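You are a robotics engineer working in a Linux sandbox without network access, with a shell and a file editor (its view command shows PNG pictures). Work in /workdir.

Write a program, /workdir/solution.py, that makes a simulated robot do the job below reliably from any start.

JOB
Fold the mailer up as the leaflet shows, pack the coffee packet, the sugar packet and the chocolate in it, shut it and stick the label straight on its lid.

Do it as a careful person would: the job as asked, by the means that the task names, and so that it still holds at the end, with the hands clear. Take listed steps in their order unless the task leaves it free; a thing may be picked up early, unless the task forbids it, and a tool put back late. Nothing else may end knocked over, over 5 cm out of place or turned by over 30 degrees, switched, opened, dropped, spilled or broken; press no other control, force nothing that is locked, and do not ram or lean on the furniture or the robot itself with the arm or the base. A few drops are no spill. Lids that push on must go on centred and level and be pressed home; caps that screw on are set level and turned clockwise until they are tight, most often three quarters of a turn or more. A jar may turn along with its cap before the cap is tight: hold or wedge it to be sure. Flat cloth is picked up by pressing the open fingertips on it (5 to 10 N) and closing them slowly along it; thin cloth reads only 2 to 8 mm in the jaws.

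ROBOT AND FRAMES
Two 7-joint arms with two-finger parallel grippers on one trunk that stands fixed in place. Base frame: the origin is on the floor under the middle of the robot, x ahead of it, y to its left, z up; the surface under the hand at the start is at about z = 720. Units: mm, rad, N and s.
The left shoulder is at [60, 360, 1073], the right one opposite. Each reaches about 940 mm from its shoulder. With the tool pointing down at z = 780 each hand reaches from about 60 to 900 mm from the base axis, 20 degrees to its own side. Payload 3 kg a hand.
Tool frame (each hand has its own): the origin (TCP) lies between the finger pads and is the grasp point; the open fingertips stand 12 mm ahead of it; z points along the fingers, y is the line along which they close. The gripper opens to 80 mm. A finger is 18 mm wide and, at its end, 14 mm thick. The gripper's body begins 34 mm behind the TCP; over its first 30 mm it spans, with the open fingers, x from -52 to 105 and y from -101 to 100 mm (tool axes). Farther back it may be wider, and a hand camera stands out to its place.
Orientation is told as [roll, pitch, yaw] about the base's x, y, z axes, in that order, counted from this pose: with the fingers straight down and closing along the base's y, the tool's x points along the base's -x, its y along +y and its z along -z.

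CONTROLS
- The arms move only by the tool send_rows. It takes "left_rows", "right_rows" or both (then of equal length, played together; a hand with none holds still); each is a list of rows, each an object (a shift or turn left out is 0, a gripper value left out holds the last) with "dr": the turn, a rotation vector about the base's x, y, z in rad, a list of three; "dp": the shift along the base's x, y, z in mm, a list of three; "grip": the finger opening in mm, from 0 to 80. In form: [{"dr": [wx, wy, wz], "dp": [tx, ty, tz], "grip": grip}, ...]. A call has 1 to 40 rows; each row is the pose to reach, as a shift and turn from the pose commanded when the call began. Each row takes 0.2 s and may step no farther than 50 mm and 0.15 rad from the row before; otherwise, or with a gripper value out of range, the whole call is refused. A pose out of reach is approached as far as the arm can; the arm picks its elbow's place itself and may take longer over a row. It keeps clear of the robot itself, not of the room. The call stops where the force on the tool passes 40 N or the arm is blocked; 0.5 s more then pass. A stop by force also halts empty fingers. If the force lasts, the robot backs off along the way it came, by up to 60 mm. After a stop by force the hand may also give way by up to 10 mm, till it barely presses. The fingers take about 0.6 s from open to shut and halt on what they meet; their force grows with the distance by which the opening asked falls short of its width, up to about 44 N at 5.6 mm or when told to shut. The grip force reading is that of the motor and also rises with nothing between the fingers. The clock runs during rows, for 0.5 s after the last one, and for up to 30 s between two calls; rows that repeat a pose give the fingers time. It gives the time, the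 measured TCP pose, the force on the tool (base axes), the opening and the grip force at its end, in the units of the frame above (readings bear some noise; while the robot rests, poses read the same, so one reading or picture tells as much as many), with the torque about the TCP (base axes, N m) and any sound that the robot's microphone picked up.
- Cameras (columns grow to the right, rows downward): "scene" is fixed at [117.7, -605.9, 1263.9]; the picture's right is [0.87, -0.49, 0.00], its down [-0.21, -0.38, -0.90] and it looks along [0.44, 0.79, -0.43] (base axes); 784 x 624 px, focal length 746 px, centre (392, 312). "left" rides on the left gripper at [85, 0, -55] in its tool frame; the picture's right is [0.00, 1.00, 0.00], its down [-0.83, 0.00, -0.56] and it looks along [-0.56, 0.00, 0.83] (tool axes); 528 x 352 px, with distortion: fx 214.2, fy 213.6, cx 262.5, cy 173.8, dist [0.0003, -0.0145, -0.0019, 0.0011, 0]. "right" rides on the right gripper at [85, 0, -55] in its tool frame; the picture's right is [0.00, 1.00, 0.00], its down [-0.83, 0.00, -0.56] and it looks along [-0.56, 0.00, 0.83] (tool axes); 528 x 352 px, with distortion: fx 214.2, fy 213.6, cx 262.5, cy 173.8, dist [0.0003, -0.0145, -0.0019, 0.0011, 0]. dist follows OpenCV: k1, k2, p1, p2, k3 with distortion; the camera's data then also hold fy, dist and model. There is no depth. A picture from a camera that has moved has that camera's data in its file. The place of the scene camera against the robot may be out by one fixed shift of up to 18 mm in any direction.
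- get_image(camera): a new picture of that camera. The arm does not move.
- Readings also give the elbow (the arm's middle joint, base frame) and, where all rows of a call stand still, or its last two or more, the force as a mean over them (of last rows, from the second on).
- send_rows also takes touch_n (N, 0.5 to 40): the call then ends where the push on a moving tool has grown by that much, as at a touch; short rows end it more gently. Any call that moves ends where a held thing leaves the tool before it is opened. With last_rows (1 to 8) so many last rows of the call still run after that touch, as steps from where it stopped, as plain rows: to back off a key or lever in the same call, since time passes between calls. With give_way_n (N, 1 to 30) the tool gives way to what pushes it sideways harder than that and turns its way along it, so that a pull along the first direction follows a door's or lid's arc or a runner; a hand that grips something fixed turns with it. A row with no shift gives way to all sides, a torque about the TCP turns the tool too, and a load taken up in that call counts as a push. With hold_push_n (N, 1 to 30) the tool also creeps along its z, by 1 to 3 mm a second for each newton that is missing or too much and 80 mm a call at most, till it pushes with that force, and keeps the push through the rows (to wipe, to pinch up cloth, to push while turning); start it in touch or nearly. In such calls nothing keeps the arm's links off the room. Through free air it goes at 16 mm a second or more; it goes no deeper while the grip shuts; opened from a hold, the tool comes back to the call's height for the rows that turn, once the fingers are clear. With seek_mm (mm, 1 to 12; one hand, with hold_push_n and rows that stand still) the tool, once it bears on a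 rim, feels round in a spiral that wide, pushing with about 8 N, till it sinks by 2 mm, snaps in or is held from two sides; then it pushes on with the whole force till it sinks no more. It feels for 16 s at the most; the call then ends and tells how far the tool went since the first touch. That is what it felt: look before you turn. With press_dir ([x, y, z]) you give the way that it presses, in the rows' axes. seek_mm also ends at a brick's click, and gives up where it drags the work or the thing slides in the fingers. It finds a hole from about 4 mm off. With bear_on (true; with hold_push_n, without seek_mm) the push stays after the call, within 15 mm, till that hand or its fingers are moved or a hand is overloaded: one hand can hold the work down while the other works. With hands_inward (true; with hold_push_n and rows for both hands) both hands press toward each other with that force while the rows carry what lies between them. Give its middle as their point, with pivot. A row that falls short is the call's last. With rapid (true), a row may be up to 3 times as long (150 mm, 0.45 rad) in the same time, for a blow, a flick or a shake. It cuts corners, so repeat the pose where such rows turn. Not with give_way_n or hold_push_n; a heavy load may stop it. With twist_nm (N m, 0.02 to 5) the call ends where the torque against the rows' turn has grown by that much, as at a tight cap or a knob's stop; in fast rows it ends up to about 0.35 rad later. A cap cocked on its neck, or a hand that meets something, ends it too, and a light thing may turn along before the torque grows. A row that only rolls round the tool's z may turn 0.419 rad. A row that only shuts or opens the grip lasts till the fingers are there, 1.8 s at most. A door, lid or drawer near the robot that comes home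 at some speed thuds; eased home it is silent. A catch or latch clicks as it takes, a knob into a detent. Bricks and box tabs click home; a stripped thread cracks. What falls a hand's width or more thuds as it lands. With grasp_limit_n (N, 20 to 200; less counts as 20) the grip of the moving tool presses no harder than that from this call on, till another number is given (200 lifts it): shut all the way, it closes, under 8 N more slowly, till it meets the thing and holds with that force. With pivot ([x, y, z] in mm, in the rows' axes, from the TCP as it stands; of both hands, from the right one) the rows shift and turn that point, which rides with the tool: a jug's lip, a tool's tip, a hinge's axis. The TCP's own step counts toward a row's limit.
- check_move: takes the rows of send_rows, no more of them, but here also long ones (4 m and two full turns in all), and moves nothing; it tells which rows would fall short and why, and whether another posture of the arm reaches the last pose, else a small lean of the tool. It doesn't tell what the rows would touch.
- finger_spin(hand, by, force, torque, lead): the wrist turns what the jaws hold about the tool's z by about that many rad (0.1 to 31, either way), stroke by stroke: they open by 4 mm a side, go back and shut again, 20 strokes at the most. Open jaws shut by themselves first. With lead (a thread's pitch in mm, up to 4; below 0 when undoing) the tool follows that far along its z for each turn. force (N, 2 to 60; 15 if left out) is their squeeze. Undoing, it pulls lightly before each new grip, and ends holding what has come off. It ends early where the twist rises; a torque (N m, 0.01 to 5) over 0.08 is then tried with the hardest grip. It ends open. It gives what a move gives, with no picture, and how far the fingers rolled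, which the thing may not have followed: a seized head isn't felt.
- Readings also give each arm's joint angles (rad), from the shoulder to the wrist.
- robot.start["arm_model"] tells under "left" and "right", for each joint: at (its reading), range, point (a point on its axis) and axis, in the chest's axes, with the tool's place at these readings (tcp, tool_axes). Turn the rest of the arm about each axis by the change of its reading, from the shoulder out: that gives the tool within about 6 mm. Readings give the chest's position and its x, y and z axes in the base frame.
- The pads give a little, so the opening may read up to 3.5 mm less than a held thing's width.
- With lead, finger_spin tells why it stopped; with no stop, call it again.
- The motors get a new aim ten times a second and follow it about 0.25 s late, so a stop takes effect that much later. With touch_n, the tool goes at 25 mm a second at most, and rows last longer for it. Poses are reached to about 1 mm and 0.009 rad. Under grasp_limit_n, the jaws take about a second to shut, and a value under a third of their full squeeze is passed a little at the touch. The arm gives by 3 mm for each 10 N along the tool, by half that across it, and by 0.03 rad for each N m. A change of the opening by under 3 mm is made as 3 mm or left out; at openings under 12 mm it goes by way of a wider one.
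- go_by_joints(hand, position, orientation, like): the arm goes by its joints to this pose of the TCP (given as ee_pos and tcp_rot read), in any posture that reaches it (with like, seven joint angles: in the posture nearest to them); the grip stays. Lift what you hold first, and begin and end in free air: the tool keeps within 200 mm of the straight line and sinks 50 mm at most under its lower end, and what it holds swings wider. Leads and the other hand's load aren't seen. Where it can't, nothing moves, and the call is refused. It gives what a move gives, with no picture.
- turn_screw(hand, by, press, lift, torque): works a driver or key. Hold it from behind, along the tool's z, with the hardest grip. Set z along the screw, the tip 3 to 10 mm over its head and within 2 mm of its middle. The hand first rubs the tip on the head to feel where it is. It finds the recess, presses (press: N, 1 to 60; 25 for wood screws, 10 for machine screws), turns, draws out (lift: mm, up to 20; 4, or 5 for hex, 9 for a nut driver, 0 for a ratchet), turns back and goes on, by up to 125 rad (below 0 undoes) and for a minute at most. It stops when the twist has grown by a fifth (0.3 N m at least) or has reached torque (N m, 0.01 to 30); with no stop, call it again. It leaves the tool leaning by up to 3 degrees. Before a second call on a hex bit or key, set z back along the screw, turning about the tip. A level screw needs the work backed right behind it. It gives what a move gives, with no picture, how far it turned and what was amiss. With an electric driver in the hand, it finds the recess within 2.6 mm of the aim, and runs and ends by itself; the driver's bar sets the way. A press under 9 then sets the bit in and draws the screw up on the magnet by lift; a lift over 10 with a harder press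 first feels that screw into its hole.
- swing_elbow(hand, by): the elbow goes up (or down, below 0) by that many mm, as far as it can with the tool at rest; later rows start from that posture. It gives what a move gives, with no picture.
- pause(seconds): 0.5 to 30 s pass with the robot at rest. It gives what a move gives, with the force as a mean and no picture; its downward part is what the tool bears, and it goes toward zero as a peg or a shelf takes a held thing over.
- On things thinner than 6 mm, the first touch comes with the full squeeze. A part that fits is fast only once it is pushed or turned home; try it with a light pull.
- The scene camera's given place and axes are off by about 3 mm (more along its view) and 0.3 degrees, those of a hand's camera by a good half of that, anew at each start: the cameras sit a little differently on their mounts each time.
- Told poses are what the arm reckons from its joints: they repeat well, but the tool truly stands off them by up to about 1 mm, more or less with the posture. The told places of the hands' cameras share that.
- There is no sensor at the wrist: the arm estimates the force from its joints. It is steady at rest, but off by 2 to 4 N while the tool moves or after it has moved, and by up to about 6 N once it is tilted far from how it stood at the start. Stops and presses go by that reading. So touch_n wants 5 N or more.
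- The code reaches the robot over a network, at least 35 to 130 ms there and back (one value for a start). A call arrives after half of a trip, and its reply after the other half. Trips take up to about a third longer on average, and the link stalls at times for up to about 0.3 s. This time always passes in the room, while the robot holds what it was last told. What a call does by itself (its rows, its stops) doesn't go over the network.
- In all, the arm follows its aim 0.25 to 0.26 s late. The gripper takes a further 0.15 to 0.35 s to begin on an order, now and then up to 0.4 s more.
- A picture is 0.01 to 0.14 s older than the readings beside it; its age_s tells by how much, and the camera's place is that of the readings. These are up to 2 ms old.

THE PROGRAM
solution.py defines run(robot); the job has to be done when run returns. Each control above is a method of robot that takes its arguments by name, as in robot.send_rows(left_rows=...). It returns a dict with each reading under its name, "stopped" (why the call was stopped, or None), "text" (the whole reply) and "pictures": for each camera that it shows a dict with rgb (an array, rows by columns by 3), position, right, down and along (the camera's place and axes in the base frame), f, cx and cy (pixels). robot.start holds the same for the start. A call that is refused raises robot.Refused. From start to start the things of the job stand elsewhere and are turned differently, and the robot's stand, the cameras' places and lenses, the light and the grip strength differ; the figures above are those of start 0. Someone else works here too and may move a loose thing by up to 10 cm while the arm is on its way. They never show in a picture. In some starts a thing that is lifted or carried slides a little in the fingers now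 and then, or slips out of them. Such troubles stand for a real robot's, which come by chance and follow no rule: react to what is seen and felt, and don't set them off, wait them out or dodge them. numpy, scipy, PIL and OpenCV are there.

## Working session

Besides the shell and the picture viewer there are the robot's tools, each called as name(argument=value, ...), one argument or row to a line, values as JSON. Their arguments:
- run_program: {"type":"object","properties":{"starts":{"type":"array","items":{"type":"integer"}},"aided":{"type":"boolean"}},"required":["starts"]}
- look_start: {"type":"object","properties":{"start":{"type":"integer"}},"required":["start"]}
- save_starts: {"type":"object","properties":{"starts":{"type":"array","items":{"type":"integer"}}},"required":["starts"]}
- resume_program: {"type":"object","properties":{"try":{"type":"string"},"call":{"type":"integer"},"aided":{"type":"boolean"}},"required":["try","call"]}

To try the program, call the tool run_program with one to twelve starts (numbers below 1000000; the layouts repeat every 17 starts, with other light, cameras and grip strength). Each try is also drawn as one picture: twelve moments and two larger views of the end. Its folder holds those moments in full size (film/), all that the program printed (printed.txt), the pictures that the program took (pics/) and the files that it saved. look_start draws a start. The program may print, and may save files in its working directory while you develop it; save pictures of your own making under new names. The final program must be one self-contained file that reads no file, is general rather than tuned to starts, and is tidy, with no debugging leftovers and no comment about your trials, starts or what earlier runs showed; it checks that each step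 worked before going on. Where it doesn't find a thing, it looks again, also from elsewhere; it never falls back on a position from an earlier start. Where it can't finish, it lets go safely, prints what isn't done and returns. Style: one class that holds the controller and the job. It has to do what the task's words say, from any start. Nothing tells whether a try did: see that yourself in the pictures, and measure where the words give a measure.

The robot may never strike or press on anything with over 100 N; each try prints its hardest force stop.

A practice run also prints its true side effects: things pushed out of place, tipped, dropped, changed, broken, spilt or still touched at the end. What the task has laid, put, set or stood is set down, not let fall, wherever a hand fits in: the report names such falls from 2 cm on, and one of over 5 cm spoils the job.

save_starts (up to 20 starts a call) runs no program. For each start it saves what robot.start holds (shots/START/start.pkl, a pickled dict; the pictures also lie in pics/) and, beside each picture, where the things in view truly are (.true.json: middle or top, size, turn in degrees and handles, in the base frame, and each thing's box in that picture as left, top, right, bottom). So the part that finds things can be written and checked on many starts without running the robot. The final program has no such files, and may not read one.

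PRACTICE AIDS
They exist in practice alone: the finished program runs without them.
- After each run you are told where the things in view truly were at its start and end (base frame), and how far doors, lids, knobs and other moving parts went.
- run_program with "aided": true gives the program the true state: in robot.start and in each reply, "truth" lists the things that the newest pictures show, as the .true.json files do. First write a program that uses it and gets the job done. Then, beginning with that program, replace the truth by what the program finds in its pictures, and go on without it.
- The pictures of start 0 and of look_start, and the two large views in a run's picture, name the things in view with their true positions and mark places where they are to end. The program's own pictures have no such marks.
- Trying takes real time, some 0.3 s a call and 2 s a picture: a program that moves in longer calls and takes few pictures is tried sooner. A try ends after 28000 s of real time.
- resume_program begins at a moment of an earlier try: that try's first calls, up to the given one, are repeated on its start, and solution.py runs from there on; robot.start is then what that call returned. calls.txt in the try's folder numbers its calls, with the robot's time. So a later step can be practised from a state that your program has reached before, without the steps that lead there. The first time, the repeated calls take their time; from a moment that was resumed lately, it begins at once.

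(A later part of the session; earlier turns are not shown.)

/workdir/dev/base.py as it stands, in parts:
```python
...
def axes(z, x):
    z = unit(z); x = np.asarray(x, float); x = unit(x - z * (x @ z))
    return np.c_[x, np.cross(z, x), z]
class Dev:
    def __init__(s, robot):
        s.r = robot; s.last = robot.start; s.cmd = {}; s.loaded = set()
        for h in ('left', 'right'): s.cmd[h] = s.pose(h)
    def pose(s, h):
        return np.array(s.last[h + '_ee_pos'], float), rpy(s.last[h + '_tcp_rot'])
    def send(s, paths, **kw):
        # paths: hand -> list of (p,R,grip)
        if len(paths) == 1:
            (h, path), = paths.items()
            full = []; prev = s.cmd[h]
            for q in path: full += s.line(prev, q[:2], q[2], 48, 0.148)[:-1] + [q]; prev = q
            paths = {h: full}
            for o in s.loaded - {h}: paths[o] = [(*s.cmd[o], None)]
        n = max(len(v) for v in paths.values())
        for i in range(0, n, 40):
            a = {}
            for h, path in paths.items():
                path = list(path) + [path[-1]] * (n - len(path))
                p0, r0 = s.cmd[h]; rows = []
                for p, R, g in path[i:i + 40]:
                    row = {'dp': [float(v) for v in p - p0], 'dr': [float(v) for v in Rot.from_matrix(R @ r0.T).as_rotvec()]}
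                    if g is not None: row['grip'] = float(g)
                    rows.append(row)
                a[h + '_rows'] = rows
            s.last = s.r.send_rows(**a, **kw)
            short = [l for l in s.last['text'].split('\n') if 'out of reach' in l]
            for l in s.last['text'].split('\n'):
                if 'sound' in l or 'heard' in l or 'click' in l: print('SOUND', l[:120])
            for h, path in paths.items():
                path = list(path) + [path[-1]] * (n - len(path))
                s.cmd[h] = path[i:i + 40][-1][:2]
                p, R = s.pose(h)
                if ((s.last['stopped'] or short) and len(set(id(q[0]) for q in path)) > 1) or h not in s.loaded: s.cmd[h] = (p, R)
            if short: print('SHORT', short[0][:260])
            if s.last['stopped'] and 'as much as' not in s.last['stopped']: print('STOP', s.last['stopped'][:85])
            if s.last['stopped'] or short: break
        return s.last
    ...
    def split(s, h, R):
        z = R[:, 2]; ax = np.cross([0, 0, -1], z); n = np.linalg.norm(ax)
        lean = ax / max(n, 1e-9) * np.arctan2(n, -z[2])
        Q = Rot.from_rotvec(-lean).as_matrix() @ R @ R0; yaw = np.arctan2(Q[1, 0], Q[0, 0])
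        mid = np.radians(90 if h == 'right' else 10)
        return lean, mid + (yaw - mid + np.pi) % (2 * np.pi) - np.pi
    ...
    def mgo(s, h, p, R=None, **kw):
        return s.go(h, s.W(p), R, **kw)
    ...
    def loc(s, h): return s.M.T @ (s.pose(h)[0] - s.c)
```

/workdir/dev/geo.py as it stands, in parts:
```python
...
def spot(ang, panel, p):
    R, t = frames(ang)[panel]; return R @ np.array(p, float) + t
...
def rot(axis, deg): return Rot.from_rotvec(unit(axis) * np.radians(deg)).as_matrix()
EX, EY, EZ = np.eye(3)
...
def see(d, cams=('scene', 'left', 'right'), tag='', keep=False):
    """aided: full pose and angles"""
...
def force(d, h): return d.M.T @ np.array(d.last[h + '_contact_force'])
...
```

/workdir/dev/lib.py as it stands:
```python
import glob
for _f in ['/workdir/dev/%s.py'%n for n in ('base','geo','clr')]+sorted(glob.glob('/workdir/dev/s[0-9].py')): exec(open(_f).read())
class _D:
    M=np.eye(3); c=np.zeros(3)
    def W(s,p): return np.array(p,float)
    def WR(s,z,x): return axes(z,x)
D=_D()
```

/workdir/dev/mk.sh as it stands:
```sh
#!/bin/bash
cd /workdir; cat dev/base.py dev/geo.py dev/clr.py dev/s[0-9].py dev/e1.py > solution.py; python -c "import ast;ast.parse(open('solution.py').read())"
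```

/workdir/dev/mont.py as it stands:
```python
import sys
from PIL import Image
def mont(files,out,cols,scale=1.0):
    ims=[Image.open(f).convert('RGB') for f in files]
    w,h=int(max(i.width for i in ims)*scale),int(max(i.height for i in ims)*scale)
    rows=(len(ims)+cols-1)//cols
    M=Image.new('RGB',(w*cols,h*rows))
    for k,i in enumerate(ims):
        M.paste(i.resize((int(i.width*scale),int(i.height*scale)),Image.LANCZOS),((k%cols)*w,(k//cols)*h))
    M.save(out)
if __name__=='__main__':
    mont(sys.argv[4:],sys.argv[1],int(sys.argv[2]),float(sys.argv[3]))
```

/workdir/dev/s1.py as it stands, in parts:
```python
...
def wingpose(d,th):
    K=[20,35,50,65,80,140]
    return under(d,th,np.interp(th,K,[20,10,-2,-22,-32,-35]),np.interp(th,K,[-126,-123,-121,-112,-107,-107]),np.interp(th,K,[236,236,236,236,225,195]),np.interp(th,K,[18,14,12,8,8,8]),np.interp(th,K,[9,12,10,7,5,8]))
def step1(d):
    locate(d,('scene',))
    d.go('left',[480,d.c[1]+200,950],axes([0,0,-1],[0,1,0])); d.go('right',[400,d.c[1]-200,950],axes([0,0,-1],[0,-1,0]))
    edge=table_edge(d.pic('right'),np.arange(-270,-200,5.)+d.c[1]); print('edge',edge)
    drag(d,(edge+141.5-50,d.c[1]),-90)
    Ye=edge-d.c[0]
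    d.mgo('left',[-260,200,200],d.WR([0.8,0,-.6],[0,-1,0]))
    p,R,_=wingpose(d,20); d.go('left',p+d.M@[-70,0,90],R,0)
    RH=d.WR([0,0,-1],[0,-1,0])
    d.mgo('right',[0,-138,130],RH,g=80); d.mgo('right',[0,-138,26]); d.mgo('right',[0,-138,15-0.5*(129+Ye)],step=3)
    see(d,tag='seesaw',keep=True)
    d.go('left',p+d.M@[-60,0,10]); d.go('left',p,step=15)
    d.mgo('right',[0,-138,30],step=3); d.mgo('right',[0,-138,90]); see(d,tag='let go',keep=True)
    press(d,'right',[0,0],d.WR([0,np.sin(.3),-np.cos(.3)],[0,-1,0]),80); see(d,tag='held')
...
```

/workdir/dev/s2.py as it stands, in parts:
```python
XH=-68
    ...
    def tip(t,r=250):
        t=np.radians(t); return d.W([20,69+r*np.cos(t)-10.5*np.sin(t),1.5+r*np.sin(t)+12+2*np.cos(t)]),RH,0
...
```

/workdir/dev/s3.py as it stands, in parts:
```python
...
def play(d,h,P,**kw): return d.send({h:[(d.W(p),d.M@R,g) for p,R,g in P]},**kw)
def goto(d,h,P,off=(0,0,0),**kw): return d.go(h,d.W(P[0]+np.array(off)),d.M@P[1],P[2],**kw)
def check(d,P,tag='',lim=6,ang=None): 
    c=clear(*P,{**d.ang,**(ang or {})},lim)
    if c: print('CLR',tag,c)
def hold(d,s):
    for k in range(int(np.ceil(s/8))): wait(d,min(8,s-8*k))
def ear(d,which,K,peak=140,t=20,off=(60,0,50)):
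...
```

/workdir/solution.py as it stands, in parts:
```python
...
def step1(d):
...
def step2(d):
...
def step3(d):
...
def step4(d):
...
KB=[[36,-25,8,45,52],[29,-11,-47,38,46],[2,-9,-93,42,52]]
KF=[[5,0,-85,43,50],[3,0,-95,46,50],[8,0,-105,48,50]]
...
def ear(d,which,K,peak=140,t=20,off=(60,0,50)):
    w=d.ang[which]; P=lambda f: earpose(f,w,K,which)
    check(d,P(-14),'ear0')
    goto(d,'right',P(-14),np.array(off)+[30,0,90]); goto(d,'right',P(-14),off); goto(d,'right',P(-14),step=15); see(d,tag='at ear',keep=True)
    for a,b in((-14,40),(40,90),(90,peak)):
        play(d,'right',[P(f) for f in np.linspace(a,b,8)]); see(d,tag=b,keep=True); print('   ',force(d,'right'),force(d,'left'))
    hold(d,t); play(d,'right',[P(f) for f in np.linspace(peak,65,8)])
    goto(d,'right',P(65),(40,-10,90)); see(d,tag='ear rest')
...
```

```bash
cd /workdir; P=runs/040_start7/pics; python dev/mont.py view/a.png 3 0.7 $P/049_scene.png $P/050_left.png $P/051_right.png $P/053_scene.png $P/054_left.png $P/055_right.png
```

```text
(no output)
```

View /workdir/view/a.png

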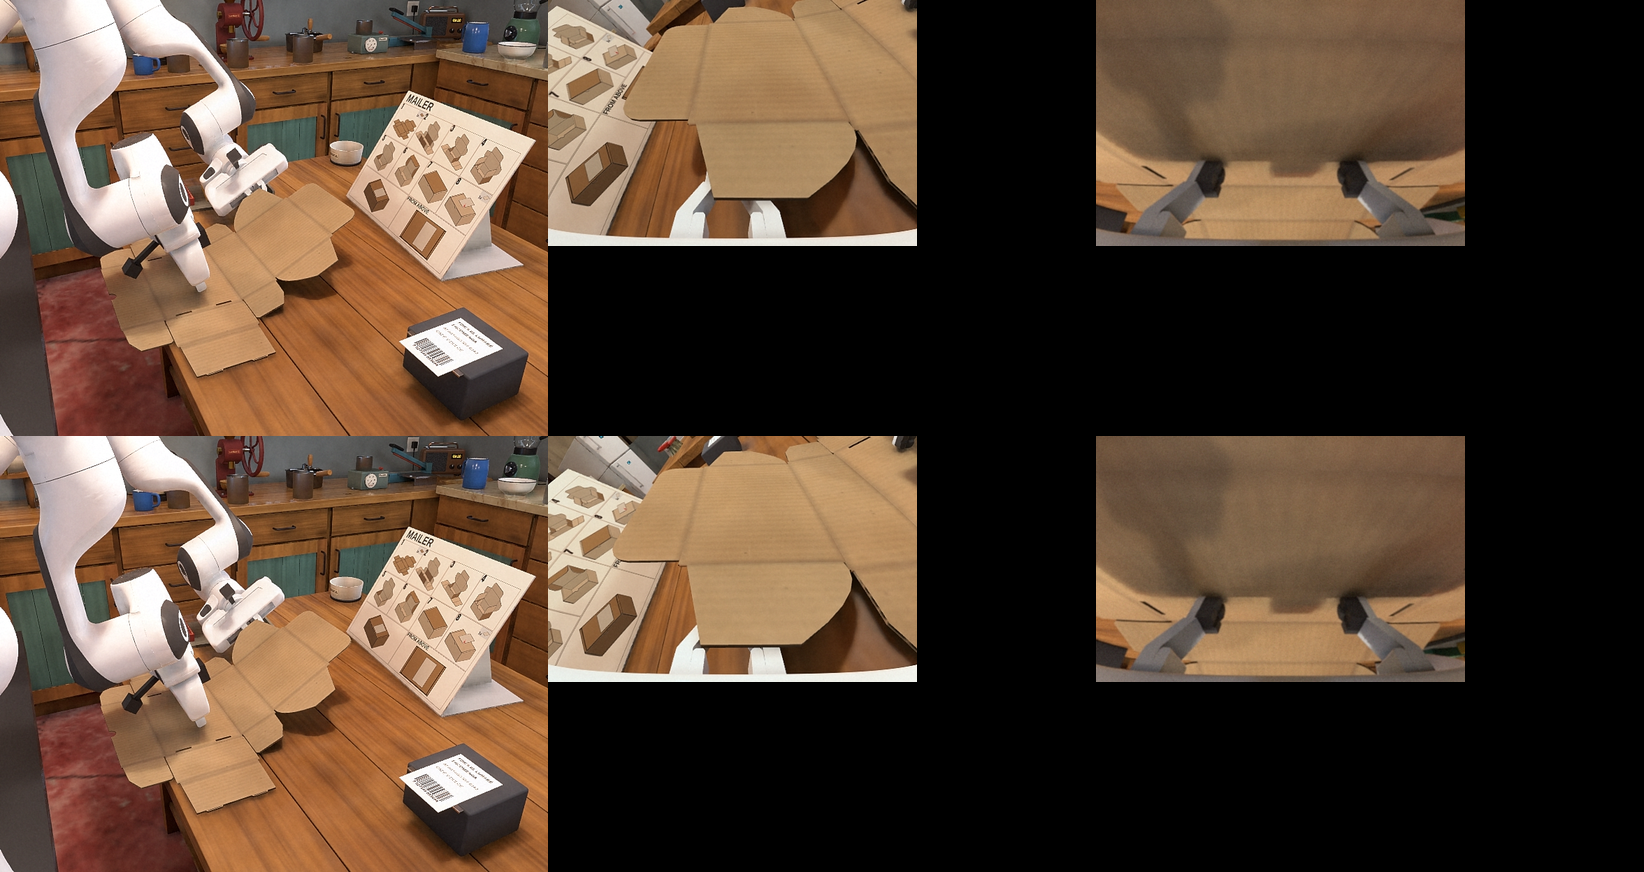

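```bash
cd /workdir; cat > dev/e1.py <<'E'
def run(robot):
    d = Dev(robot); see(d); d.loaded.add('right')
    d.send({'left':[wingpose(d,t) for t in np.linspace(20,100,17)]})
    print(d.last['text'][:1500]); see(d)
E
dev/mk.sh
```

```text
(no output)
```

resume_program(
  try="040_start7",
  call=40,
  aided=true,
)

```text
start 7: the program ran to its end; ended at 53 s after 7 calls; force stops 0; side effects: parcel is still touched; parcel left dust is still touched; picture: runs/041_start7/film.png
truly, at the start (base frame, mm): mailer middle [485.0, -36.0, 721.0], turned -91.0 degrees; coffee packet middle [521.0, 327.0, 738.0], turned -94.0 degrees; mailer inside top [489.0, -36.0, 723.0], turned -91.0 degrees; sugar packet middle [608.0, 315.0, 737.0], turned -99.0 degrees; chocolate middle [695.0, 304.0, 736.0], turned -95.0 degrees; label middle [667.0, -465.0, 795.0], turned -89.0 degrees; order board middle [615.0, 315.0, 735.0], turned -97.0 degrees; mailer right outer wall middle [482.0, -181.0, 721.0], turned to 0.0 degrees (shut 90.0, open 0.0); mailer left inner wall middle [490.0, 188.0, 721.0], turned to 0.0 degrees (shut 90.0, open 0.0); mailer right wall top middle [481.0, -221.0, 721.0], turned to 0.0 degrees (shut 90.0, open 0.0); mailer right back ear middle [587.0, -175.0, 721.0], turned to 0.0 degrees (shut 90.0, open 0.0); mailer left wall top middle [490.0, 149.0, 721.0], turned to 0.0 degrees (shut 90.0, open 0.0); mailer right inner wall middle [480.0, -260.0, 721.0], turned to 0.0 degrees (shut 90.0, open 0.0); mailer right front ear middle [378.0, -170.0, 721.0], turned to -0.0 degrees (shut 90.0, open 0.0); mailer back wall middle [591.0, -38.0, 721.0], turned to -0.0 degrees (shut 90.0, open 0.0); mailer left outer wall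 middle [489.0, 109.0, 721.0], turned to 0.0 degrees (shut 90.0, open 0.0)
truly, at the end (base frame, mm): mailer middle [424.0, -38.0, 721.0], turned -91.0 degrees; mailer inside top [428.0, -38.0, 723.0], turned -91.0 degrees; sugar packet middle [608.0, 315.0, 737.0], turned -99.0 degrees; chocolate middle [695.0, 304.0, 736.0], turned -95.0 degrees; label middle [667.0, -465.0, 795.0], turned -89.0 degrees; mailer left lid wing middle [459.0, 86.0, 858.0], turned to 9.9 degrees (shut 90.0, open 0.0); mailer back wall middle [487.0, -39.0, 758.0], turned to 99.4 degrees (shut 90.0, open 0.0); mailer lid middle [462.0, -38.0, 858.0], turned to 7.2 degrees (shut 90.0, open 0.0); mailer left back ear middle [489.0, 98.0, 756.0], turned to 0.0 degrees (shut 90.0, open 0.0); mailer front wall middle [319.0, -37.0, 722.0], turned to 1.3 degrees (shut 90.0, open 0.0); mailer left outer wall middle [426.0, 107.0, 722.0], turned to 0.0 degrees (shut 90.0, open 0.0); mailer tuck flap middle [433.0, -38.0, 954.0], turned to -0.0 degrees (shut 90.0, open 0.0); mailer right outer wall middle [422.0, -183.0, 722.0], turned to 0.3 degrees (shut 90.0, open 0.0); mailer right back ear middle [486.0, -175.0, 756.0], turned to 0.1 degrees (shut 90.0, open 0.0); mailer left wall top middle [427.0, 147.0, 722.0], turned to 0.2 degrees (shut 90.0, open 0.0); mailer left front ear middle [322.0, 100.0, 722.0], turned to 0.0 degrees (shut 90.0, open 0.0)
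truly, parts that move: mailer right outer wall turns from 90 (shut) to 0 (open) degrees: 0 at the start, 0 to 0.3 on the way, 0.3 at the end; mailer left inner wall turns from 90 (shut) to 0 (open) degrees: 0 at the start, 0 to 0 on the way, 0 at the end; mailer right wall top turns from 90 (shut) to 0 (open) degrees: 0 at the start, 0 to 0.1 on the way, 0.1 at the end; mailer right back ear turns from 90 (shut) to 0 (open) degrees: 0 at the start, 0 to 0.1 on the way, 0.1 at the end; mailer left wall top turns from 90 (shut) to 0 (open) degrees: 0 at the start, 0 to 0.2 on the way, 0.2 at the end; mailer right inner wall turns from 90 (shut) to 0 (open) degrees: 0 at the start, 0 to 0 on the way, 0 at the end; mailer right front ear turns from 90 (shut) to 0 (open) degrees: -0 at the start, -0 to 3 on the way, 2.9 at the end; mailer back wall turns from 90 (shut) to 0 (open) degrees: -0 at the start, -1.3 to 99.4 on the way, 99.4 at the end
 t48 [424.  -38.  719.5] [  0.    0.  -90.6] back=18 lid=9 wingL=20
time: 52.6
left_ee_pos: [475.2, 74.2, 867.5]
left_tcp_rot: [-1.415, -0.232, -0.606]
left_contact_force: [3.5, 2.4, 0.7]
left_wrist_torque: [0.32, -0.04, -0.42]
left_gripper_width: 0.0
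left_gripper_force: 25.5
left_joint angles: [-0.211, 0.674, 0.447, 2.072, 0.998, 1.395, -1.281]
left_elbow: [317.0, 379.0, 1273.1]
right_ee_pos: [434.5, -36.4, 737.4]
right_tcp_rot: [0.002, -0.293, 0.002]
right_contact_force: [-1.3, -5.8, 18.9]
right_wrist_torque: [-0.15, 0.36, 0.14]
right_gripper_width: 79.7
right_gripper_force: 0.5
right_joint angles: [1.136, 0.621, -0.435, 2.424, -0.525, -0.079, 1.328]
right_elbow: [193.9, -153.1, 1286.0]
left joints allow a turn about the tool's z of: [3.142, -3.316]
right joints allow a turn about the tool's z of: [2.269, -5.585]
chest position: [0.0, -0.2, 1072.8]
chest axes: [[1.0, 0.0, 0.0001], [0.0, 1.0, 0.0], [-0.0001, 0.0, 1.0]]
 t53 [424.2 -38.  719.5] [  0.    0.  -90.8] back=99 lid=7 wingL=10
```

```bash
cd /workdir; python - <<'E'
s=open('/workdir/dev/base.py').read()
s=s.replace("print('STOP', s.last['stopped'][:85])","print('STOP', s.last['stopped'][:300]); raise Abort")
s=s.replace("class Dev:","class Abort(Exception): pass\nclass Dev:")
open('/workdir/dev/base.py','w').write(s)
E
cat > dev/mk.sh <<'E'
#!/bin/bash
cd /workdir; cat dev/base.py dev/geo.py dev/clr.py dev/s[0-9].py dev/e1.py > solution.py
cat >> solution.py <<'F'
def run(robot):
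    d = Dev(robot)
    try: main(d)
    except Abort: see(d,tag='aborted',keep=True)
F
python -c "import ast;ast.parse(open('solution.py').read())"
E
cat > dev/e1.py <<'E'
def main(d):
    step1(d); step2(d); step3(d); step4(d)
    ear(d,'back',KB); ear(d,'front',KF,off=(0,0,60))
E
dev/mk.sh
```

```text
(no output)
```

run_program(
  starts=[7],
  aided=true,
)

```text
start 7: the program ran to its end; ended at 219 s after 151 calls; force stops 0; side effects: parcel front is still touched; picture: runs/042_start7/film.png
truly, at the start (base frame, mm): mailer middle [485.0, -36.0, 721.0], turned -91.0 degrees; coffee packet middle [521.0, 327.0, 738.0], turned -94.0 degrees; mailer inside top [489.0, -36.0, 723.0], turned -91.0 degrees; sugar packet middle [608.0, 315.0, 737.0], turned -99.0 degrees; chocolate middle [695.0, 304.0, 736.0], turned -95.0 degrees; label middle [667.0, -465.0, 795.0], turned -89.0 degrees; order board middle [615.0, 315.0, 735.0], turned -97.0 degrees; mailer right outer wall middle [482.0, -181.0, 721.0], turned to 0.0 degrees (shut 90.0, open 0.0); mailer left inner wall middle [490.0, 188.0, 721.0], turned to 0.0 degrees (shut 90.0, open 0.0); mailer right wall top middle [481.0, -221.0, 721.0], turned to 0.0 degrees (shut 90.0, open 0.0); mailer right back ear middle [587.0, -175.0, 721.0], turned to 0.0 degrees (shut 90.0, open 0.0); mailer left wall top middle [490.0, 149.0, 721.0], turned to 0.0 degrees (shut 90.0, open 0.0); mailer right inner wall middle [480.0, -260.0, 721.0], turned to 0.0 degrees (shut 90.0, open 0.0); mailer right front ear middle [378.0, -170.0, 721.0], turned to -0.0 degrees (shut 90.0, open 0.0); mailer back wall middle [591.0, -38.0, 721.0], turned to -0.0 degrees (shut 90.0, open 0.0); mailer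 left outer wall middle [489.0, 109.0, 721.0], turned to 0.0 degrees (shut 90.0, open 0.0)
truly, at the end (base frame, mm): mailer middle [442.0, -37.0, 721.0], turned -89.0 degrees; mailer inside top [446.0, -37.0, 723.0], turned -89.0 degrees; chocolate middle [695.0, 304.0, 736.0], turned -95.0 degrees; label middle [667.0, -465.0, 795.0], turned -89.0 degrees; mailer front wall middle [372.0, -38.0, 758.0], turned to 89.4 degrees (shut 90.0, open 0.0); mailer left front ear middle [371.0, 99.0, 757.0], turned to 0.3 degrees (shut 90.0, open 0.0); mailer left outer wall middle [440.0, 108.0, 722.0], turned to 0.2 degrees (shut 90.0, open 0.0); mailer right front ear middle [405.0, -146.0, 757.0], turned to 82.4 degrees (shut 90.0, open 0.0); mailer left wall top middle [440.0, 148.0, 722.0], turned to 0.1 degrees (shut 90.0, open 0.0); mailer right wall top middle [444.0, -222.0, 722.0], turned to -0.1 degrees (shut 90.0, open 0.0); mailer right outer wall middle [443.0, -182.0, 722.0], turned to 0.0 degrees (shut 90.0, open 0.0); mailer right back ear middle [496.0, -146.0, 766.0], turned to 80.6 degrees (shut 90.0, open 0.0); mailer right inner wall middle [444.0, -261.0, 722.0], turned to 0.1 degrees (shut 90.0, open 0.0); mailer back wall middle [524.0, -36.0, 756.0], turned to 68.2 degrees (shut 90.0, open 0.0); mailer left back ear middle [523.0, 100.0, 754.0], turned to 0.0 degrees (shut 90.0, open 0.0); mailer right lid wing middle [565.0, -160.0, 853.0], turned to -0.2 degrees (shut 90.0, open 0.0)
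truly, parts that move: mailer right outer wall turns from 90 (shut) to 0 (open) degrees: 0 at the start, 0 to 0.2 on the way, 0 at the end; mailer left inner wall turns from 90 (shut) to 0 (open) degrees: 0 at the start, 0 to 0 on the way, -0 at the end; mailer right wall top turns from 90 (shut) to 0 (open) degrees: 0 at the start, -0.1 to 0.1 on the way, -0.1 at the end; mailer right back ear turns from 90 (shut) to 0 (open) degrees: 0 at the start, -6.8 to 135.2 on the way, 80.6 at the end; mailer left wall top turns from 90 (shut) to 0 (open) degrees: 0 at the start, 0 to 0.2 on the way, 0.1 at the end; mailer right inner wall turns from 90 (shut) to 0 (open) degrees: 0 at the start, 0 to 0.1 on the way, 0.1 at the end; mailer right front ear turns from 90 (shut) to 0 (open) degrees: -0 at the start, -0 to 138.7 on the way, 82.4 at the end; mailer back wall turns from 90 (shut) to 0 (open) degrees: -0 at the start, -1.4 to 139.1 on the way, 68.2 at the end
ilt 0 {}
edge 340.5
  at [425.7 -36. ] -89.7 z 722.0 tilt 0 {}
  at [434.  -36.3] -90.0 z 722.0 tilt 0 {}
seesaw t35 [425.4 -36.3 754.6] [ 20.3   0.  -90. ] front=-6
let go t42 [425.8 -36.9 749. ] [ 14.8   2.9 -89.2] fearR=3 wingL=2
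press [ 5.7  0.7 20.4] [-0.4  0.3 17.2] 2
held t48 [422.8 -38.  719.5] [  0.    0.  -90.8] back=18 wingL=21 lid=9
100 t52 [422.8 -38.  719.5] [  0.    0.  -90.8] back=99 wingL=10 lid=7
rest t67 [422.8 -37.8 719.5] [  0.    0.  -90.8] back=51 wingL=8
press [ 2.5 -4.9 16.9] [238.5  10.4  15.2] 1
held t75 [421.2 -38.6 720.2] [ -0.4  -0.1 -90.2] back=51 wingL=8
140 t80 [421.2 -38.5 720.3] [ -0.   -0.2 -90.4] back=138 bearR=-3 bearL=-3 wingL=13 lid=13
rest t107 [421.1 -38.6 720.2] [ -0.4  -0.1 -90.1] back=79 wingL=8
tipped t127 [463.2 -38.3 784.3] [-66.4  -0.  -90.3] back~79 wingL~8
 left t 133.7 p [-67.6  -5.6 173.1] F [-0.6  0.9  0.2] w 2.9 q -1.0 -0.4 1.9 2.6 0.4 0.3 -1.0
pinched t134 [460.6 -38.6 783.6] [-65.1  -0.1 -90. ] back=65 wingL=8 front=6
down t138 [422.9 -38.8 722.7] [ -2.1   0.  -90.5] back=62 wingL=8 front=86
[1.3 0.3 1.7]
[1.2 1.3 1.4] [-68.2 -68.8  50.2]
set t141 [441.8 -37.6 720.5] [  0.    0.  -89.6] back=62 wingL=8 front=89
[-2.8  0.  13.1]
CLR ear0 body/wingR:5.6 body/innerR:3.6 f+/bearR:-1.2
at ear t147 [441.  -37.2 719.5] [  0.    0.  -89.5] back=61 wingL~8 front=90
40 t149 [442.2 -35.  719.5] [  0.    0.  -88.6] back=74 bearR=36 wingL~8 front=90
    [ 6.8 -4.3 10.8] [-3.8 -0.6 12. ]
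90 t151 [442.  -35.6 720.1] [  0.3  -0.2 -88.9] back=77 bearR=90 wingL~8 front=90
    [ 0.7 -1.2  0. ] [-3.4 -1.1 11.8]
SHORT right hand out of reach, approached as far as the arm can: row 8 (row 8: the arm would meet the other arm; short by 6.0 mm and 0.087 rad)
140 t156 [442.  -36.  719.7] [  0.3   0.  -89. ] back=71 bearR=135 wingL~8 front=90
    [ 0.4 -1.  -0.7] [-3.4 -1.  10.7]
ear rest t181 [442.  -36.2 720.1] [  0.3  -0.2 -89. ] back=68 bearR=81 wingL~8 front=90
at ear t187 [441.8 -36.6 719.7] [  0.3   0.  -89.3] back=68 bearR=81 wingL=8 front=90
40 t189 [442.5 -36.5 719.9] [  0.3  -0.2 -89. ] back=68 fearR=38 bearR=81 wingL=8 front=90
    [ 0.8 -0.2 -0.6] [-0.4  0.7 10.5]
90 t191 [442.2 -36.5 719.9] [  0.3  -0.2 -89. ] back=68 fearR=90 bearR=81 wingL~8 front=90
    [ 0.2 -2.   0.2] [-1.   0.5 11.3]
140 t194 [442.2 -36.8 719.7] [  0.3   0.  -89.2] back=68 fearR=139 bearR=81 wingL=8 front=90
    [ 1.4 -1.  -0.5] [-1.  -0.1 11.2]
ear rest t219 [442.  -37.  719.7] [  0.3  -0.  -89.4] back=68 fearR=82 bearR=81 wingL~8 front=89
```

```bash
cd /workdir; cat > dev/s4.py <<'E'
def pitchR(P): P=np.radians(P); return axes([-np.cos(P),0,-np.sin(P)],[0,-1,0])
def tipat(xz,P,g,y,Y):
    """pose with the fingertip point at tool y (toward outside positive) on xz"""
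    R=pitchR(P); u=np.array([np.sin(np.radians(P)),0,-np.cos(np.radians(P))])
    return np.array([xz[0],Y,xz[1]])-12.2*R[:,2]-y*u,R,g
def holder(roll=0,up=0,X=None,g=0):
    Q=rot(EY,-roll); o=np.array([-108.3,0,0])
    return o+Q@(np.array([XH if X is None else X,-69,49.5])-o)+[0,0,up],Q@axes([0,0,-1],[-1,0,0]),g
def flapup(d,Y=-25):
    z0=d.loc('left')[2]-49.5; roll=11
    play(d,'left',[holder(r,3 if r else 0) for r in np.linspace(0,roll,6)]); see(d,tag='rolled',keep=True)
    Q,t=d.full; tip=d.M.T@(Q@[259,Y,0]+t-d.c); print(tip)
    P=lambda xz,P=50: tipat(xz,P,0,-14,Y)
    a=np.array([tip[0]-16,tip[2]-20]); check(d,P(a),ang={'outerR':20})
    goto(d,'right',P(a),(60,0,120)); goto(d,'right',P(a),(40,0,5)); goto(d,'right',P(a),step=15)
    play(d,'left',[holder(r,3 if r else -4) for r in np.linspace(roll,0,6)]); see(d,tag='under',keep=True); print(force(d,'left'),force(d,'right'))
    def at(f):
        r=np.interp(f,[20,50,90],[134,128,122]); k=np.interp(f,[20,50],[12,1.5]); f=np.radians(f)
        return P((108.3+r*np.cos(f)+k*np.sin(f),1.5+r*np.sin(f)-k*np.cos(f)))
    for a,b in((24,45),(45,70),(70,88)):
        play(d,'right',[at(f) for f in np.linspace(a,b,6)]); see(d,tag=b,keep=True); print('   ',force(d,'right'),force(d,'left'))
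def rollover(d,Y=-25):
    def at(psi,g):
        s=np.radians(psi); return tipat((105-42*np.sin(s)+4*np.cos(s),76+42*np.cos(s)+3*np.sin(s)),50,g,-g/2,Y)
    goto(d,'right',tipat((122,113),50,0,0,Y)); 
    for a,b in((0,30),(30,60)):
        play(d,'right',[at(f,np.interp(f,[10,55],[0,54])) for f in np.linspace(a,b,7)]); see(d,tag=b,keep=True); print('   ',force(d,'right'),force(d,'left'))
    for S in ([(110.5,62,P,54) for P in np.linspace(52,90,8)],[(110.5,z,90,g) for z,g in zip(np.linspace(62,34,8),np.linspace(54,42,8))],[(110.5,34,90,g) for g in np.repeat(np.arange(38,17,-4),2)]):
        play(d,'right',[tipat((x,z),P,g,g/2,Y) for x,z,P,g in S]); see(d,tag='roll',keep=True); print('   ',force(d,'right'),force(d,'left'),d.last['right_gripper_width'])
    goto(d,'right',tipat((104.9,34),90,0,0,Y)); see(d,tag='shut',keep=True); print('   ',force(d,'right'),force(d,'left'),d.last['right_gripper_width'])
E
cat > dev/e1.py <<'E'
def main(d):
    see(d); d.loaded.add('left'); flapup(d); rollover(d)
E
dev/mk.sh; tail -5 runs/042_start7/calls.txt; python - <<'E'
exec(open('/workdir/dev/lib.py').read())
print(pitchR(50)); print(tipat((110,62),50,54,27,-25))
E
```

```text
147 217.7 s send_rows
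148 218.9 s send_rows
149 219.0 s get_image
150 219.0 s get_image
151 219.1 s get_image
[[ 0.  -0.8 -0.6]
 [-1.   0.   0. ]
 [ 0.   0.6 -0.8]]
(array([ 97.2, -25. ,  88.7]), array([[ 0. , -0.8, -0.6],
       [-1. ,  0. ,  0. ],
       [ 0. ,  0.6, -0.8]]), 54)
```

resume_program(
  try="042_start7",
  call=148,
  aided=true,
)

```text
start 7: the program ran to its end; ended at 225 s after 12 calls; force stops 1, the hardest at 388 N; side effects: parcel front is still touched; picture: runs/043_start7/film.png
truly, at the start (base frame, mm): mailer middle [485.0, -36.0, 721.0], turned -91.0 degrees; coffee packet middle [521.0, 327.0, 738.0], turned -94.0 degrees; mailer inside top [489.0, -36.0, 723.0], turned -91.0 degrees; sugar packet middle [608.0, 315.0, 737.0], turned -99.0 degrees; chocolate middle [695.0, 304.0, 736.0], turned -95.0 degrees; label middle [667.0, -465.0, 795.0], turned -89.0 degrees; order board middle [615.0, 315.0, 735.0], turned -97.0 degrees; mailer right outer wall middle [482.0, -181.0, 721.0], turned to 0.0 degrees (shut 90.0, open 0.0); mailer left inner wall middle [490.0, 188.0, 721.0], turned to 0.0 degrees (shut 90.0, open 0.0); mailer right wall top middle [481.0, -221.0, 721.0], turned to 0.0 degrees (shut 90.0, open 0.0); mailer right back ear middle [587.0, -175.0, 721.0], turned to 0.0 degrees (shut 90.0, open 0.0); mailer left wall top middle [490.0, 149.0, 721.0], turned to 0.0 degrees (shut 90.0, open 0.0); mailer right inner wall middle [480.0, -260.0, 721.0], turned to 0.0 degrees (shut 90.0, open 0.0); mailer right front ear middle [378.0, -170.0, 721.0], turned to -0.0 degrees (shut 90.0, open 0.0); mailer back wall middle [591.0, -38.0, 721.0], turned to -0.0 degrees (shut 90.0, open 0.0); mailer left outer wall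 middle [489.0, 109.0, 721.0], turned to 0.0 degrees (shut 90.0, open 0.0)
truly, at the end (base frame, mm): mailer middle [442.0, -30.0, 734.0], turned -90.0 degrees; mailer inside top [446.0, -30.0, 735.0], turned -90.0 degrees; sugar packet middle [608.0, 315.0, 737.0], turned -99.0 degrees; label middle [667.0, -465.0, 795.0], turned -89.0 degrees; mailer front wall middle [373.0, -28.0, 771.0], turned to 88.9 degrees (shut 90.0, open 0.0); mailer left front ear middle [372.0, 108.0, 759.0], turned to 0.3 degrees (shut 90.0, open 0.0); mailer right inner wall middle [444.0, -254.0, 751.0], turned to 0.1 degrees (shut 90.0, open 0.0); mailer left outer wall middle [441.0, 114.0, 724.0], turned to 1.8 degrees (shut 90.0, open 0.0); mailer right wall top middle [443.0, -215.0, 748.0], turned to -0.1 degrees (shut 90.0, open 0.0); mailer left wall top middle [441.0, 154.0, 722.0], turned to 2.4 degrees (shut 90.0, open 0.0); mailer right outer wall middle [443.0, -175.0, 745.0], turned to -0.0 degrees (shut 90.0, open 0.0); mailer back wall middle [525.0, -27.0, 767.0], turned to 68.4 degrees (shut 90.0, open 0.0); mailer left back ear middle [523.0, 109.0, 755.0], turned to 0.0 degrees (shut 90.0, open 0.0); mailer left inner wall middle [440.0, 193.0, 722.0], turned to 0.5 degrees (shut 90.0, open 0.0); mailer right front ear middle [404.0, -137.0, 778.0], turned to 82.4 degrees (shut 90.0, open 0.0); mailer left lid wing middle [560.0, 105.0, 856.0], turned to 8.0 degrees (shut 90.0, open 0.0)
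truly, parts that move: mailer right outer wall turns from 90 (shut) to 0 (open) degrees: 0 at the start, 0 to 0.2 on the way, -0 at the end; mailer left inner wall turns from 90 (shut) to 0 (open) degrees: 0 at the start, 0 to 0.5 on the way, 0.5 at the end; mailer right wall top turns from 90 (shut) to 0 (open) degrees: 0 at the start, -0.1 to 0.1 on the way, -0.1 at the end; mailer right back ear turns from 90 (shut) to 0 (open) degrees: 0 at the start, -6.8 to 135.2 on the way, 80.6 at the end; mailer left wall top turns from 90 (shut) to 0 (open) degrees: 0 at the start, 0 to 3.1 on the way, 2.4 at the end; mailer right inner wall turns from 90 (shut) to 0 (open) degrees: 0 at the start, 0 to 0.1 on the way, 0.1 at the end; mailer right front ear turns from 90 (shut) to 0 (open) degrees: -0 at the start, -0 to 138.7 on the way, 82.4 at the end; mailer back wall turns from 90 (shut) to 0 (open) degrees: -0 at the start, -1.4 to 99.7 on the way, 68.4 at the end
 t219 [442.  -37.  719.9] [  0.3  -0.2 -89.4] front=89 back=68 fearR=82 bearR=81
rolled t221 [441.8 -32.1 733.3] [ -0.   -5.  -89.8] front=90 back=68 fearR=82 bearR=81 outerL=2 topL=3
[252.9 -27.2  36. ]
CLR  body/table:-23.1 f+/innerR:4.2 f-/table:-2
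STOP stopped in row 3 (right hand): the force on the tool passed its limit at 388 N (the readings are from after the stop); the commanded pose is now the measured one
aborted t225 [442.  -30.3 732.1] [ -0.5  -4.5 -89.5] front=89 back=68 fearR=82 bearR~81 outerL=2 topL=2 wingL=8
```

```bash
cd /workdir; python - <<'E'
s=open('/workdir/dev/base.py').read()
s=s.replace("""        n = max(len(v) for v in paths.values())
""","""        n = max(len(v) for v in paths.values())
        for h, path in paths.items():
            g = s.last[h + '_gripper_width']; prev = s.cmd[h][0]
            for p, R, gg in path:
                g = g if gg is None else gg
                body = (HULL @ R.T + p)[:, 2].min() - 720; tip = (np.array([(x, y * (g / 2 + 14), 12.2) for x in (-9, 9) for y in (-1, 1)]) @ R.T + p)[:, 2].min() - 720
                if body < 2 or (tip < 2 and np.linalg.norm(p - prev) > 3.3 and 'touch_n' not in kw and 'hold_push_n' not in kw and not s.low):
                    print('GUARD', h, p, 'body %.1f tip %.1f' % (body, tip)); raise Abort
                prev = p
""")
s=s.replace("class Dev:","""HULL = np.array([(x, y, z) for b in [((-32,32),(-102,102),(-100,-34)),((-55,-32),(-20,20),(-82,-46)),((75,116),(-17,17),(-82,-48)),((-54,54),(-54,54),(-265,-160))] for x in b[0] for y in b[1] for z in b[2]], float)
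class Dev:
    low = False""")
open('/workdir/dev/base.py','w').write(s)
s=open('/workdir/dev/s1.py').read()
s=s.replace("d.mgo('right',[0,-138,15-0.5*(129+Ye)],step=3)","d.mgo('right',[0,-138,15-0.5*(129+Ye)],step=3)")
open('/workdir/dev/s1.py','w').write(s)
s=open('/workdir/dev/s3.py').read()
s=s.replace("    if c: print('CLR',tag,c)\n","    if c: print('CLR',tag,c)\n    if any(float(x.split(':')[1])<0 for x in c.split() if x[0]!='f'): raise Abort\n")
open('/workdir/dev/s3.py','w').write(s)
s=open('/workdir/dev/s4.py').read()
a=s.index('def holder'); b=s.index("    def at(f):")
s=s[:a]+'''def holder(tilt=0,wall=90,up=0,X=None,g=0):
    Q=rot(EX,-tilt); o=np.array([0,69,1.5])
    return o+Q@(spot({'front':wall},'front',[XH if X is None else X,-69-48,0])-o)+[0,0,up],Q@rot(EX,90-wall)@axes([0,0,-1],[-1,0,0]),g
def flapup(d,Y=-30,tilt=30,wall=90):
    play(d,'left',[holder(r,90+(wall-90)*r/tilt) for r in np.linspace(0,tilt,8)]); see(d,tag='tilted',keep=True)
    Q,t=d.full; tip=d.M.T@(Q@[262,-36,0]+t-d.c); print(tip)
    P=lambda xz,P=58: tipat(xz,P,0,-14,Y)
    a=np.array([tip[0]-14,tip[2]-24])
    goto(d,'right',P(a),(60,0,120)); goto(d,'right',P(a),(40,0,5)); goto(d,'right',P(a),step=15); see(d,tag='in',keep=True)
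    play(d,'left',[holder(r,90+(wall-90)*r/tilt,0 if r else -6) for r in np.linspace(tilt,0,8)]); see(d,tag='under',keep=True); print(force(d,'left'),force(d,'right'))
'''+s[b:].replace("r=np.interp(f,[20,50,90],[134,128,122]); k=np.interp(f,[20,50],[12,1.5]); f=np.radians(f)\n        return P((108.3+r*np.cos(f)+k*np.sin(f),1.5+r*np.sin(f)-k*np.cos(f)))",
"r=np.interp(f,[20,50,90],[134,128,122]); k=np.interp(f,[20,50],[15,1.5]); p=np.interp(f,[20,40],[58,50]); f=np.radians(f)\n        return P((108.3+r*np.cos(f)+k*np.sin(f),1.5+r*np.sin(f)-k*np.cos(f)),p)")
open('/workdir/dev/s4.py','w').write(s)
E
dev/mk.sh
```

```text
(no output)
```

resume_program(
  try="042_start7",
  call=148,
  aided=true,
)

```text
start 7: the program ran to its end; ended at 244 s after 42 calls; force stops 1, the hardest at 52 N; side effects: parcel front is still touched; parcel right inner is still touched; picture: runs/044_start7/film.png
truly, at the start (base frame, mm): mailer middle [485.0, -36.0, 721.0], turned -91.0 degrees; coffee packet middle [521.0, 327.0, 738.0], turned -94.0 degrees; mailer inside top [489.0, -36.0, 723.0], turned -91.0 degrees; sugar packet middle [608.0, 315.0, 737.0], turned -99.0 degrees; chocolate middle [695.0, 304.0, 736.0], turned -95.0 degrees; label middle [667.0, -465.0, 795.0], turned -89.0 degrees; order board middle [615.0, 315.0, 735.0], turned -97.0 degrees; mailer right outer wall middle [482.0, -181.0, 721.0], turned to 0.0 degrees (shut 90.0, open 0.0); mailer left inner wall middle [490.0, 188.0, 721.0], turned to 0.0 degrees (shut 90.0, open 0.0); mailer right wall top middle [481.0, -221.0, 721.0], turned to 0.0 degrees (shut 90.0, open 0.0); mailer right back ear middle [587.0, -175.0, 721.0], turned to 0.0 degrees (shut 90.0, open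 0.0); mailer left wall top middle [490.0, 149.0, 721.0], turned to 0.0 degrees (shut 90.0, open 0.0); mailer right inner wall middle [480.0, -260.0, 721.0], turned to 0.0 degrees (shut 90.0, open 0.0); mailer right front ear middle [378.0, -170.0, 721.0], turned to -0.0 degrees (shut 90.0, open 0.0); mailer back wall middle [591.0, -38.0, 721.0], turned to -0.0 degrees (shut 90.0, open 0.0); mailer left outer wall middle [489.0, 109.0, 721.0], turned to 0.0 degrees (shut 90.0, open 0.0)
truly, at the end (base frame, mm): mailer middle [445.0, -35.0, 721.0], turned -89.0 degrees; mailer inside top [449.0, -35.0, 723.0], turned -89.0 degrees; chocolate middle [695.0, 304.0, 736.0], turned -95.0 degrees; label middle [667.0, -465.0, 795.0], turned -89.0 degrees; mailer right inner wall middle [447.0, -107.0, 802.0], turned to 81.7 degrees (shut 90.0, open 0.0); mailer right wall top middle [448.0, -144.0, 798.0], turned to 7.8 degrees (shut 90.0, open 0.0); mailer right front ear middle [409.0, -141.0, 757.0], turned to 89.6 degrees (shut 90.0, open 0.0); mailer right outer wall middle [448.0, -144.0, 758.0], turned to 89.6 degrees (shut 90.0, open 0.0); mailer front wall middle [376.0, -37.0, 758.0], turned to 88.8 degrees (shut 90.0, open 0.0); mailer left front ear middle [373.0, 99.0, 757.0], turned to 0.3 degrees (shut 90.0, open 0.0); mailer right back ear middle [502.0, -139.0, 766.0], turned to 90.0 degrees (shut 90.0, open 0.0); mailer left outer wall middle [442.0, 110.0, 722.0], turned to 0.1 degrees (shut 90.0, open 0.0); mailer left wall top middle [441.0, 149.0, 722.0], turned to 0.1 degrees (shut 90.0, open 0.0); mailer back wall middle [529.0, -33.0, 755.0], turned to 66.5 degrees (shut 90.0, open 0.0); mailer right lid wing middle [574.0, -157.0, 851.0],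 turned to -0.2 degrees (shut 90.0, open 0.0); mailer left back ear middle [525.0, 103.0, 754.0], turned to 0.0 degrees (shut 90.0, open 0.0)
truly, parts that move: mailer right outer wall turns from 90 (shut) to 0 (open) degrees: 0 at the start, 0 to 90.3 on the way, 89.6 at the end; mailer left inner wall turns from 90 (shut) to 0 (open) degrees: 0 at the start, 0 to 0 on the way, -0 at the end; mailer right wall top turns from 90 (shut) to 0 (open) degrees: 0 at the start, -0.1 to 26.1 on the way, 7.8 at the end; mailer right back ear turns from 90 (shut) to 0 (open) degrees: 0 at the start, 0 to 94.6 on the way, 90 at the end; mailer left wall top turns from 90 (shut) to 0 (open) degrees: 0 at the start, 0 to 0.1 on the way, 0.1 at the end; mailer right inner wall turns from 90 (shut) to 0 (open) degrees: 0 at the start, 0 to 82.2 on the way, 81.7 at the end; mailer right front ear turns from 90 (shut) to 0 (open) degrees: -0 at the start, -0 to 90 on the way, 89.6 at the end; mailer back wall turns from 90 (shut) to 0 (open) degrees: -0 at the start, -0 to 68.2 on the way, 66.5 at the end
 t219 [442.  -37.  719.7] [  0.3  -0.  -89.4] front=89 back=68 fearR=82 bearR=81
tilted t221 [450.8 -37.  753.7] [-28.6  -0.  -89.8] front=91 back=66 fearR=82 bearR=81 wingL=8
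[261.8 -24.8  51.1]
in t227 [451.5 -34.6 752.7] [-27.8   0.  -89.7] front=92 back=66 fearR=82 bearR=80 wingL=8
under t229 [445.  -36.  720.3] [  0.3  -0.  -88.4] front=89 back=66 fearR=82 bearR=80 outerR=9 topR=6 innerR=6 wingL~8
[-5.7  1.6 26.9] [ 0.6 -1.8 -0.9]
45 t231 [445.  -36.  719.9] [  0.3  -0.2 -88.4] front=89 back=66 fearR=83 bearR=80 outerR=31 topR=20 innerR=12 wingL~8
    [ 0.3 -2.3  0.7] [-4.5  0.5 26.8]
70 t233 [445.  -36.  720.1] [  0.3  -0.2 -88.4] front=89 back=66 fearR=88 bearR=80 outerR=61 topR=14 innerR=7 wingL~8
    [ 1.4  0.8 -1.6] [-5.   0.7 29.1]
88 t235 [445.  -36.  719.9] [  0.3  -0.2 -88.4] front=89 back=66 fearR=89 bearR=85 outerR=80 topR=13 innerR=6 wingL~8
    [ 0.1 -3.3  0.2] [-4.6  2.  25.3]
30 t238 [445.  -36.  720.3] [  0.3  -0.  -88.4] front=89 back=66 fearR=90 bearR=93 outerR=90 topR=22 innerR=13 wingL~8
    [ 0.3 -2.1 -0.1] [-3.8  2.4 25.9]
60 t240 [445.  -36.  719.5] [  0.    0.  -88.5] front=89 back=66 fearR=90 bearR=95 outerR=90 topR=26 innerR=36 wingL~8
    [-0.1 -4.4  5.5] [-3.2  2.3 24.6]
STOP stopped in row 7 (right hand): the force on the tool passed its limit at 52 N (the readings are from after the stop); the commanded pose is now the measured one
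aborted t244 [445.2 -35.4 719.5] [  0.    0.  -88.7] front=89 back=66 fearR=90 bearR=90 outerR=90 topR=8 innerR=82 wingL~8
```

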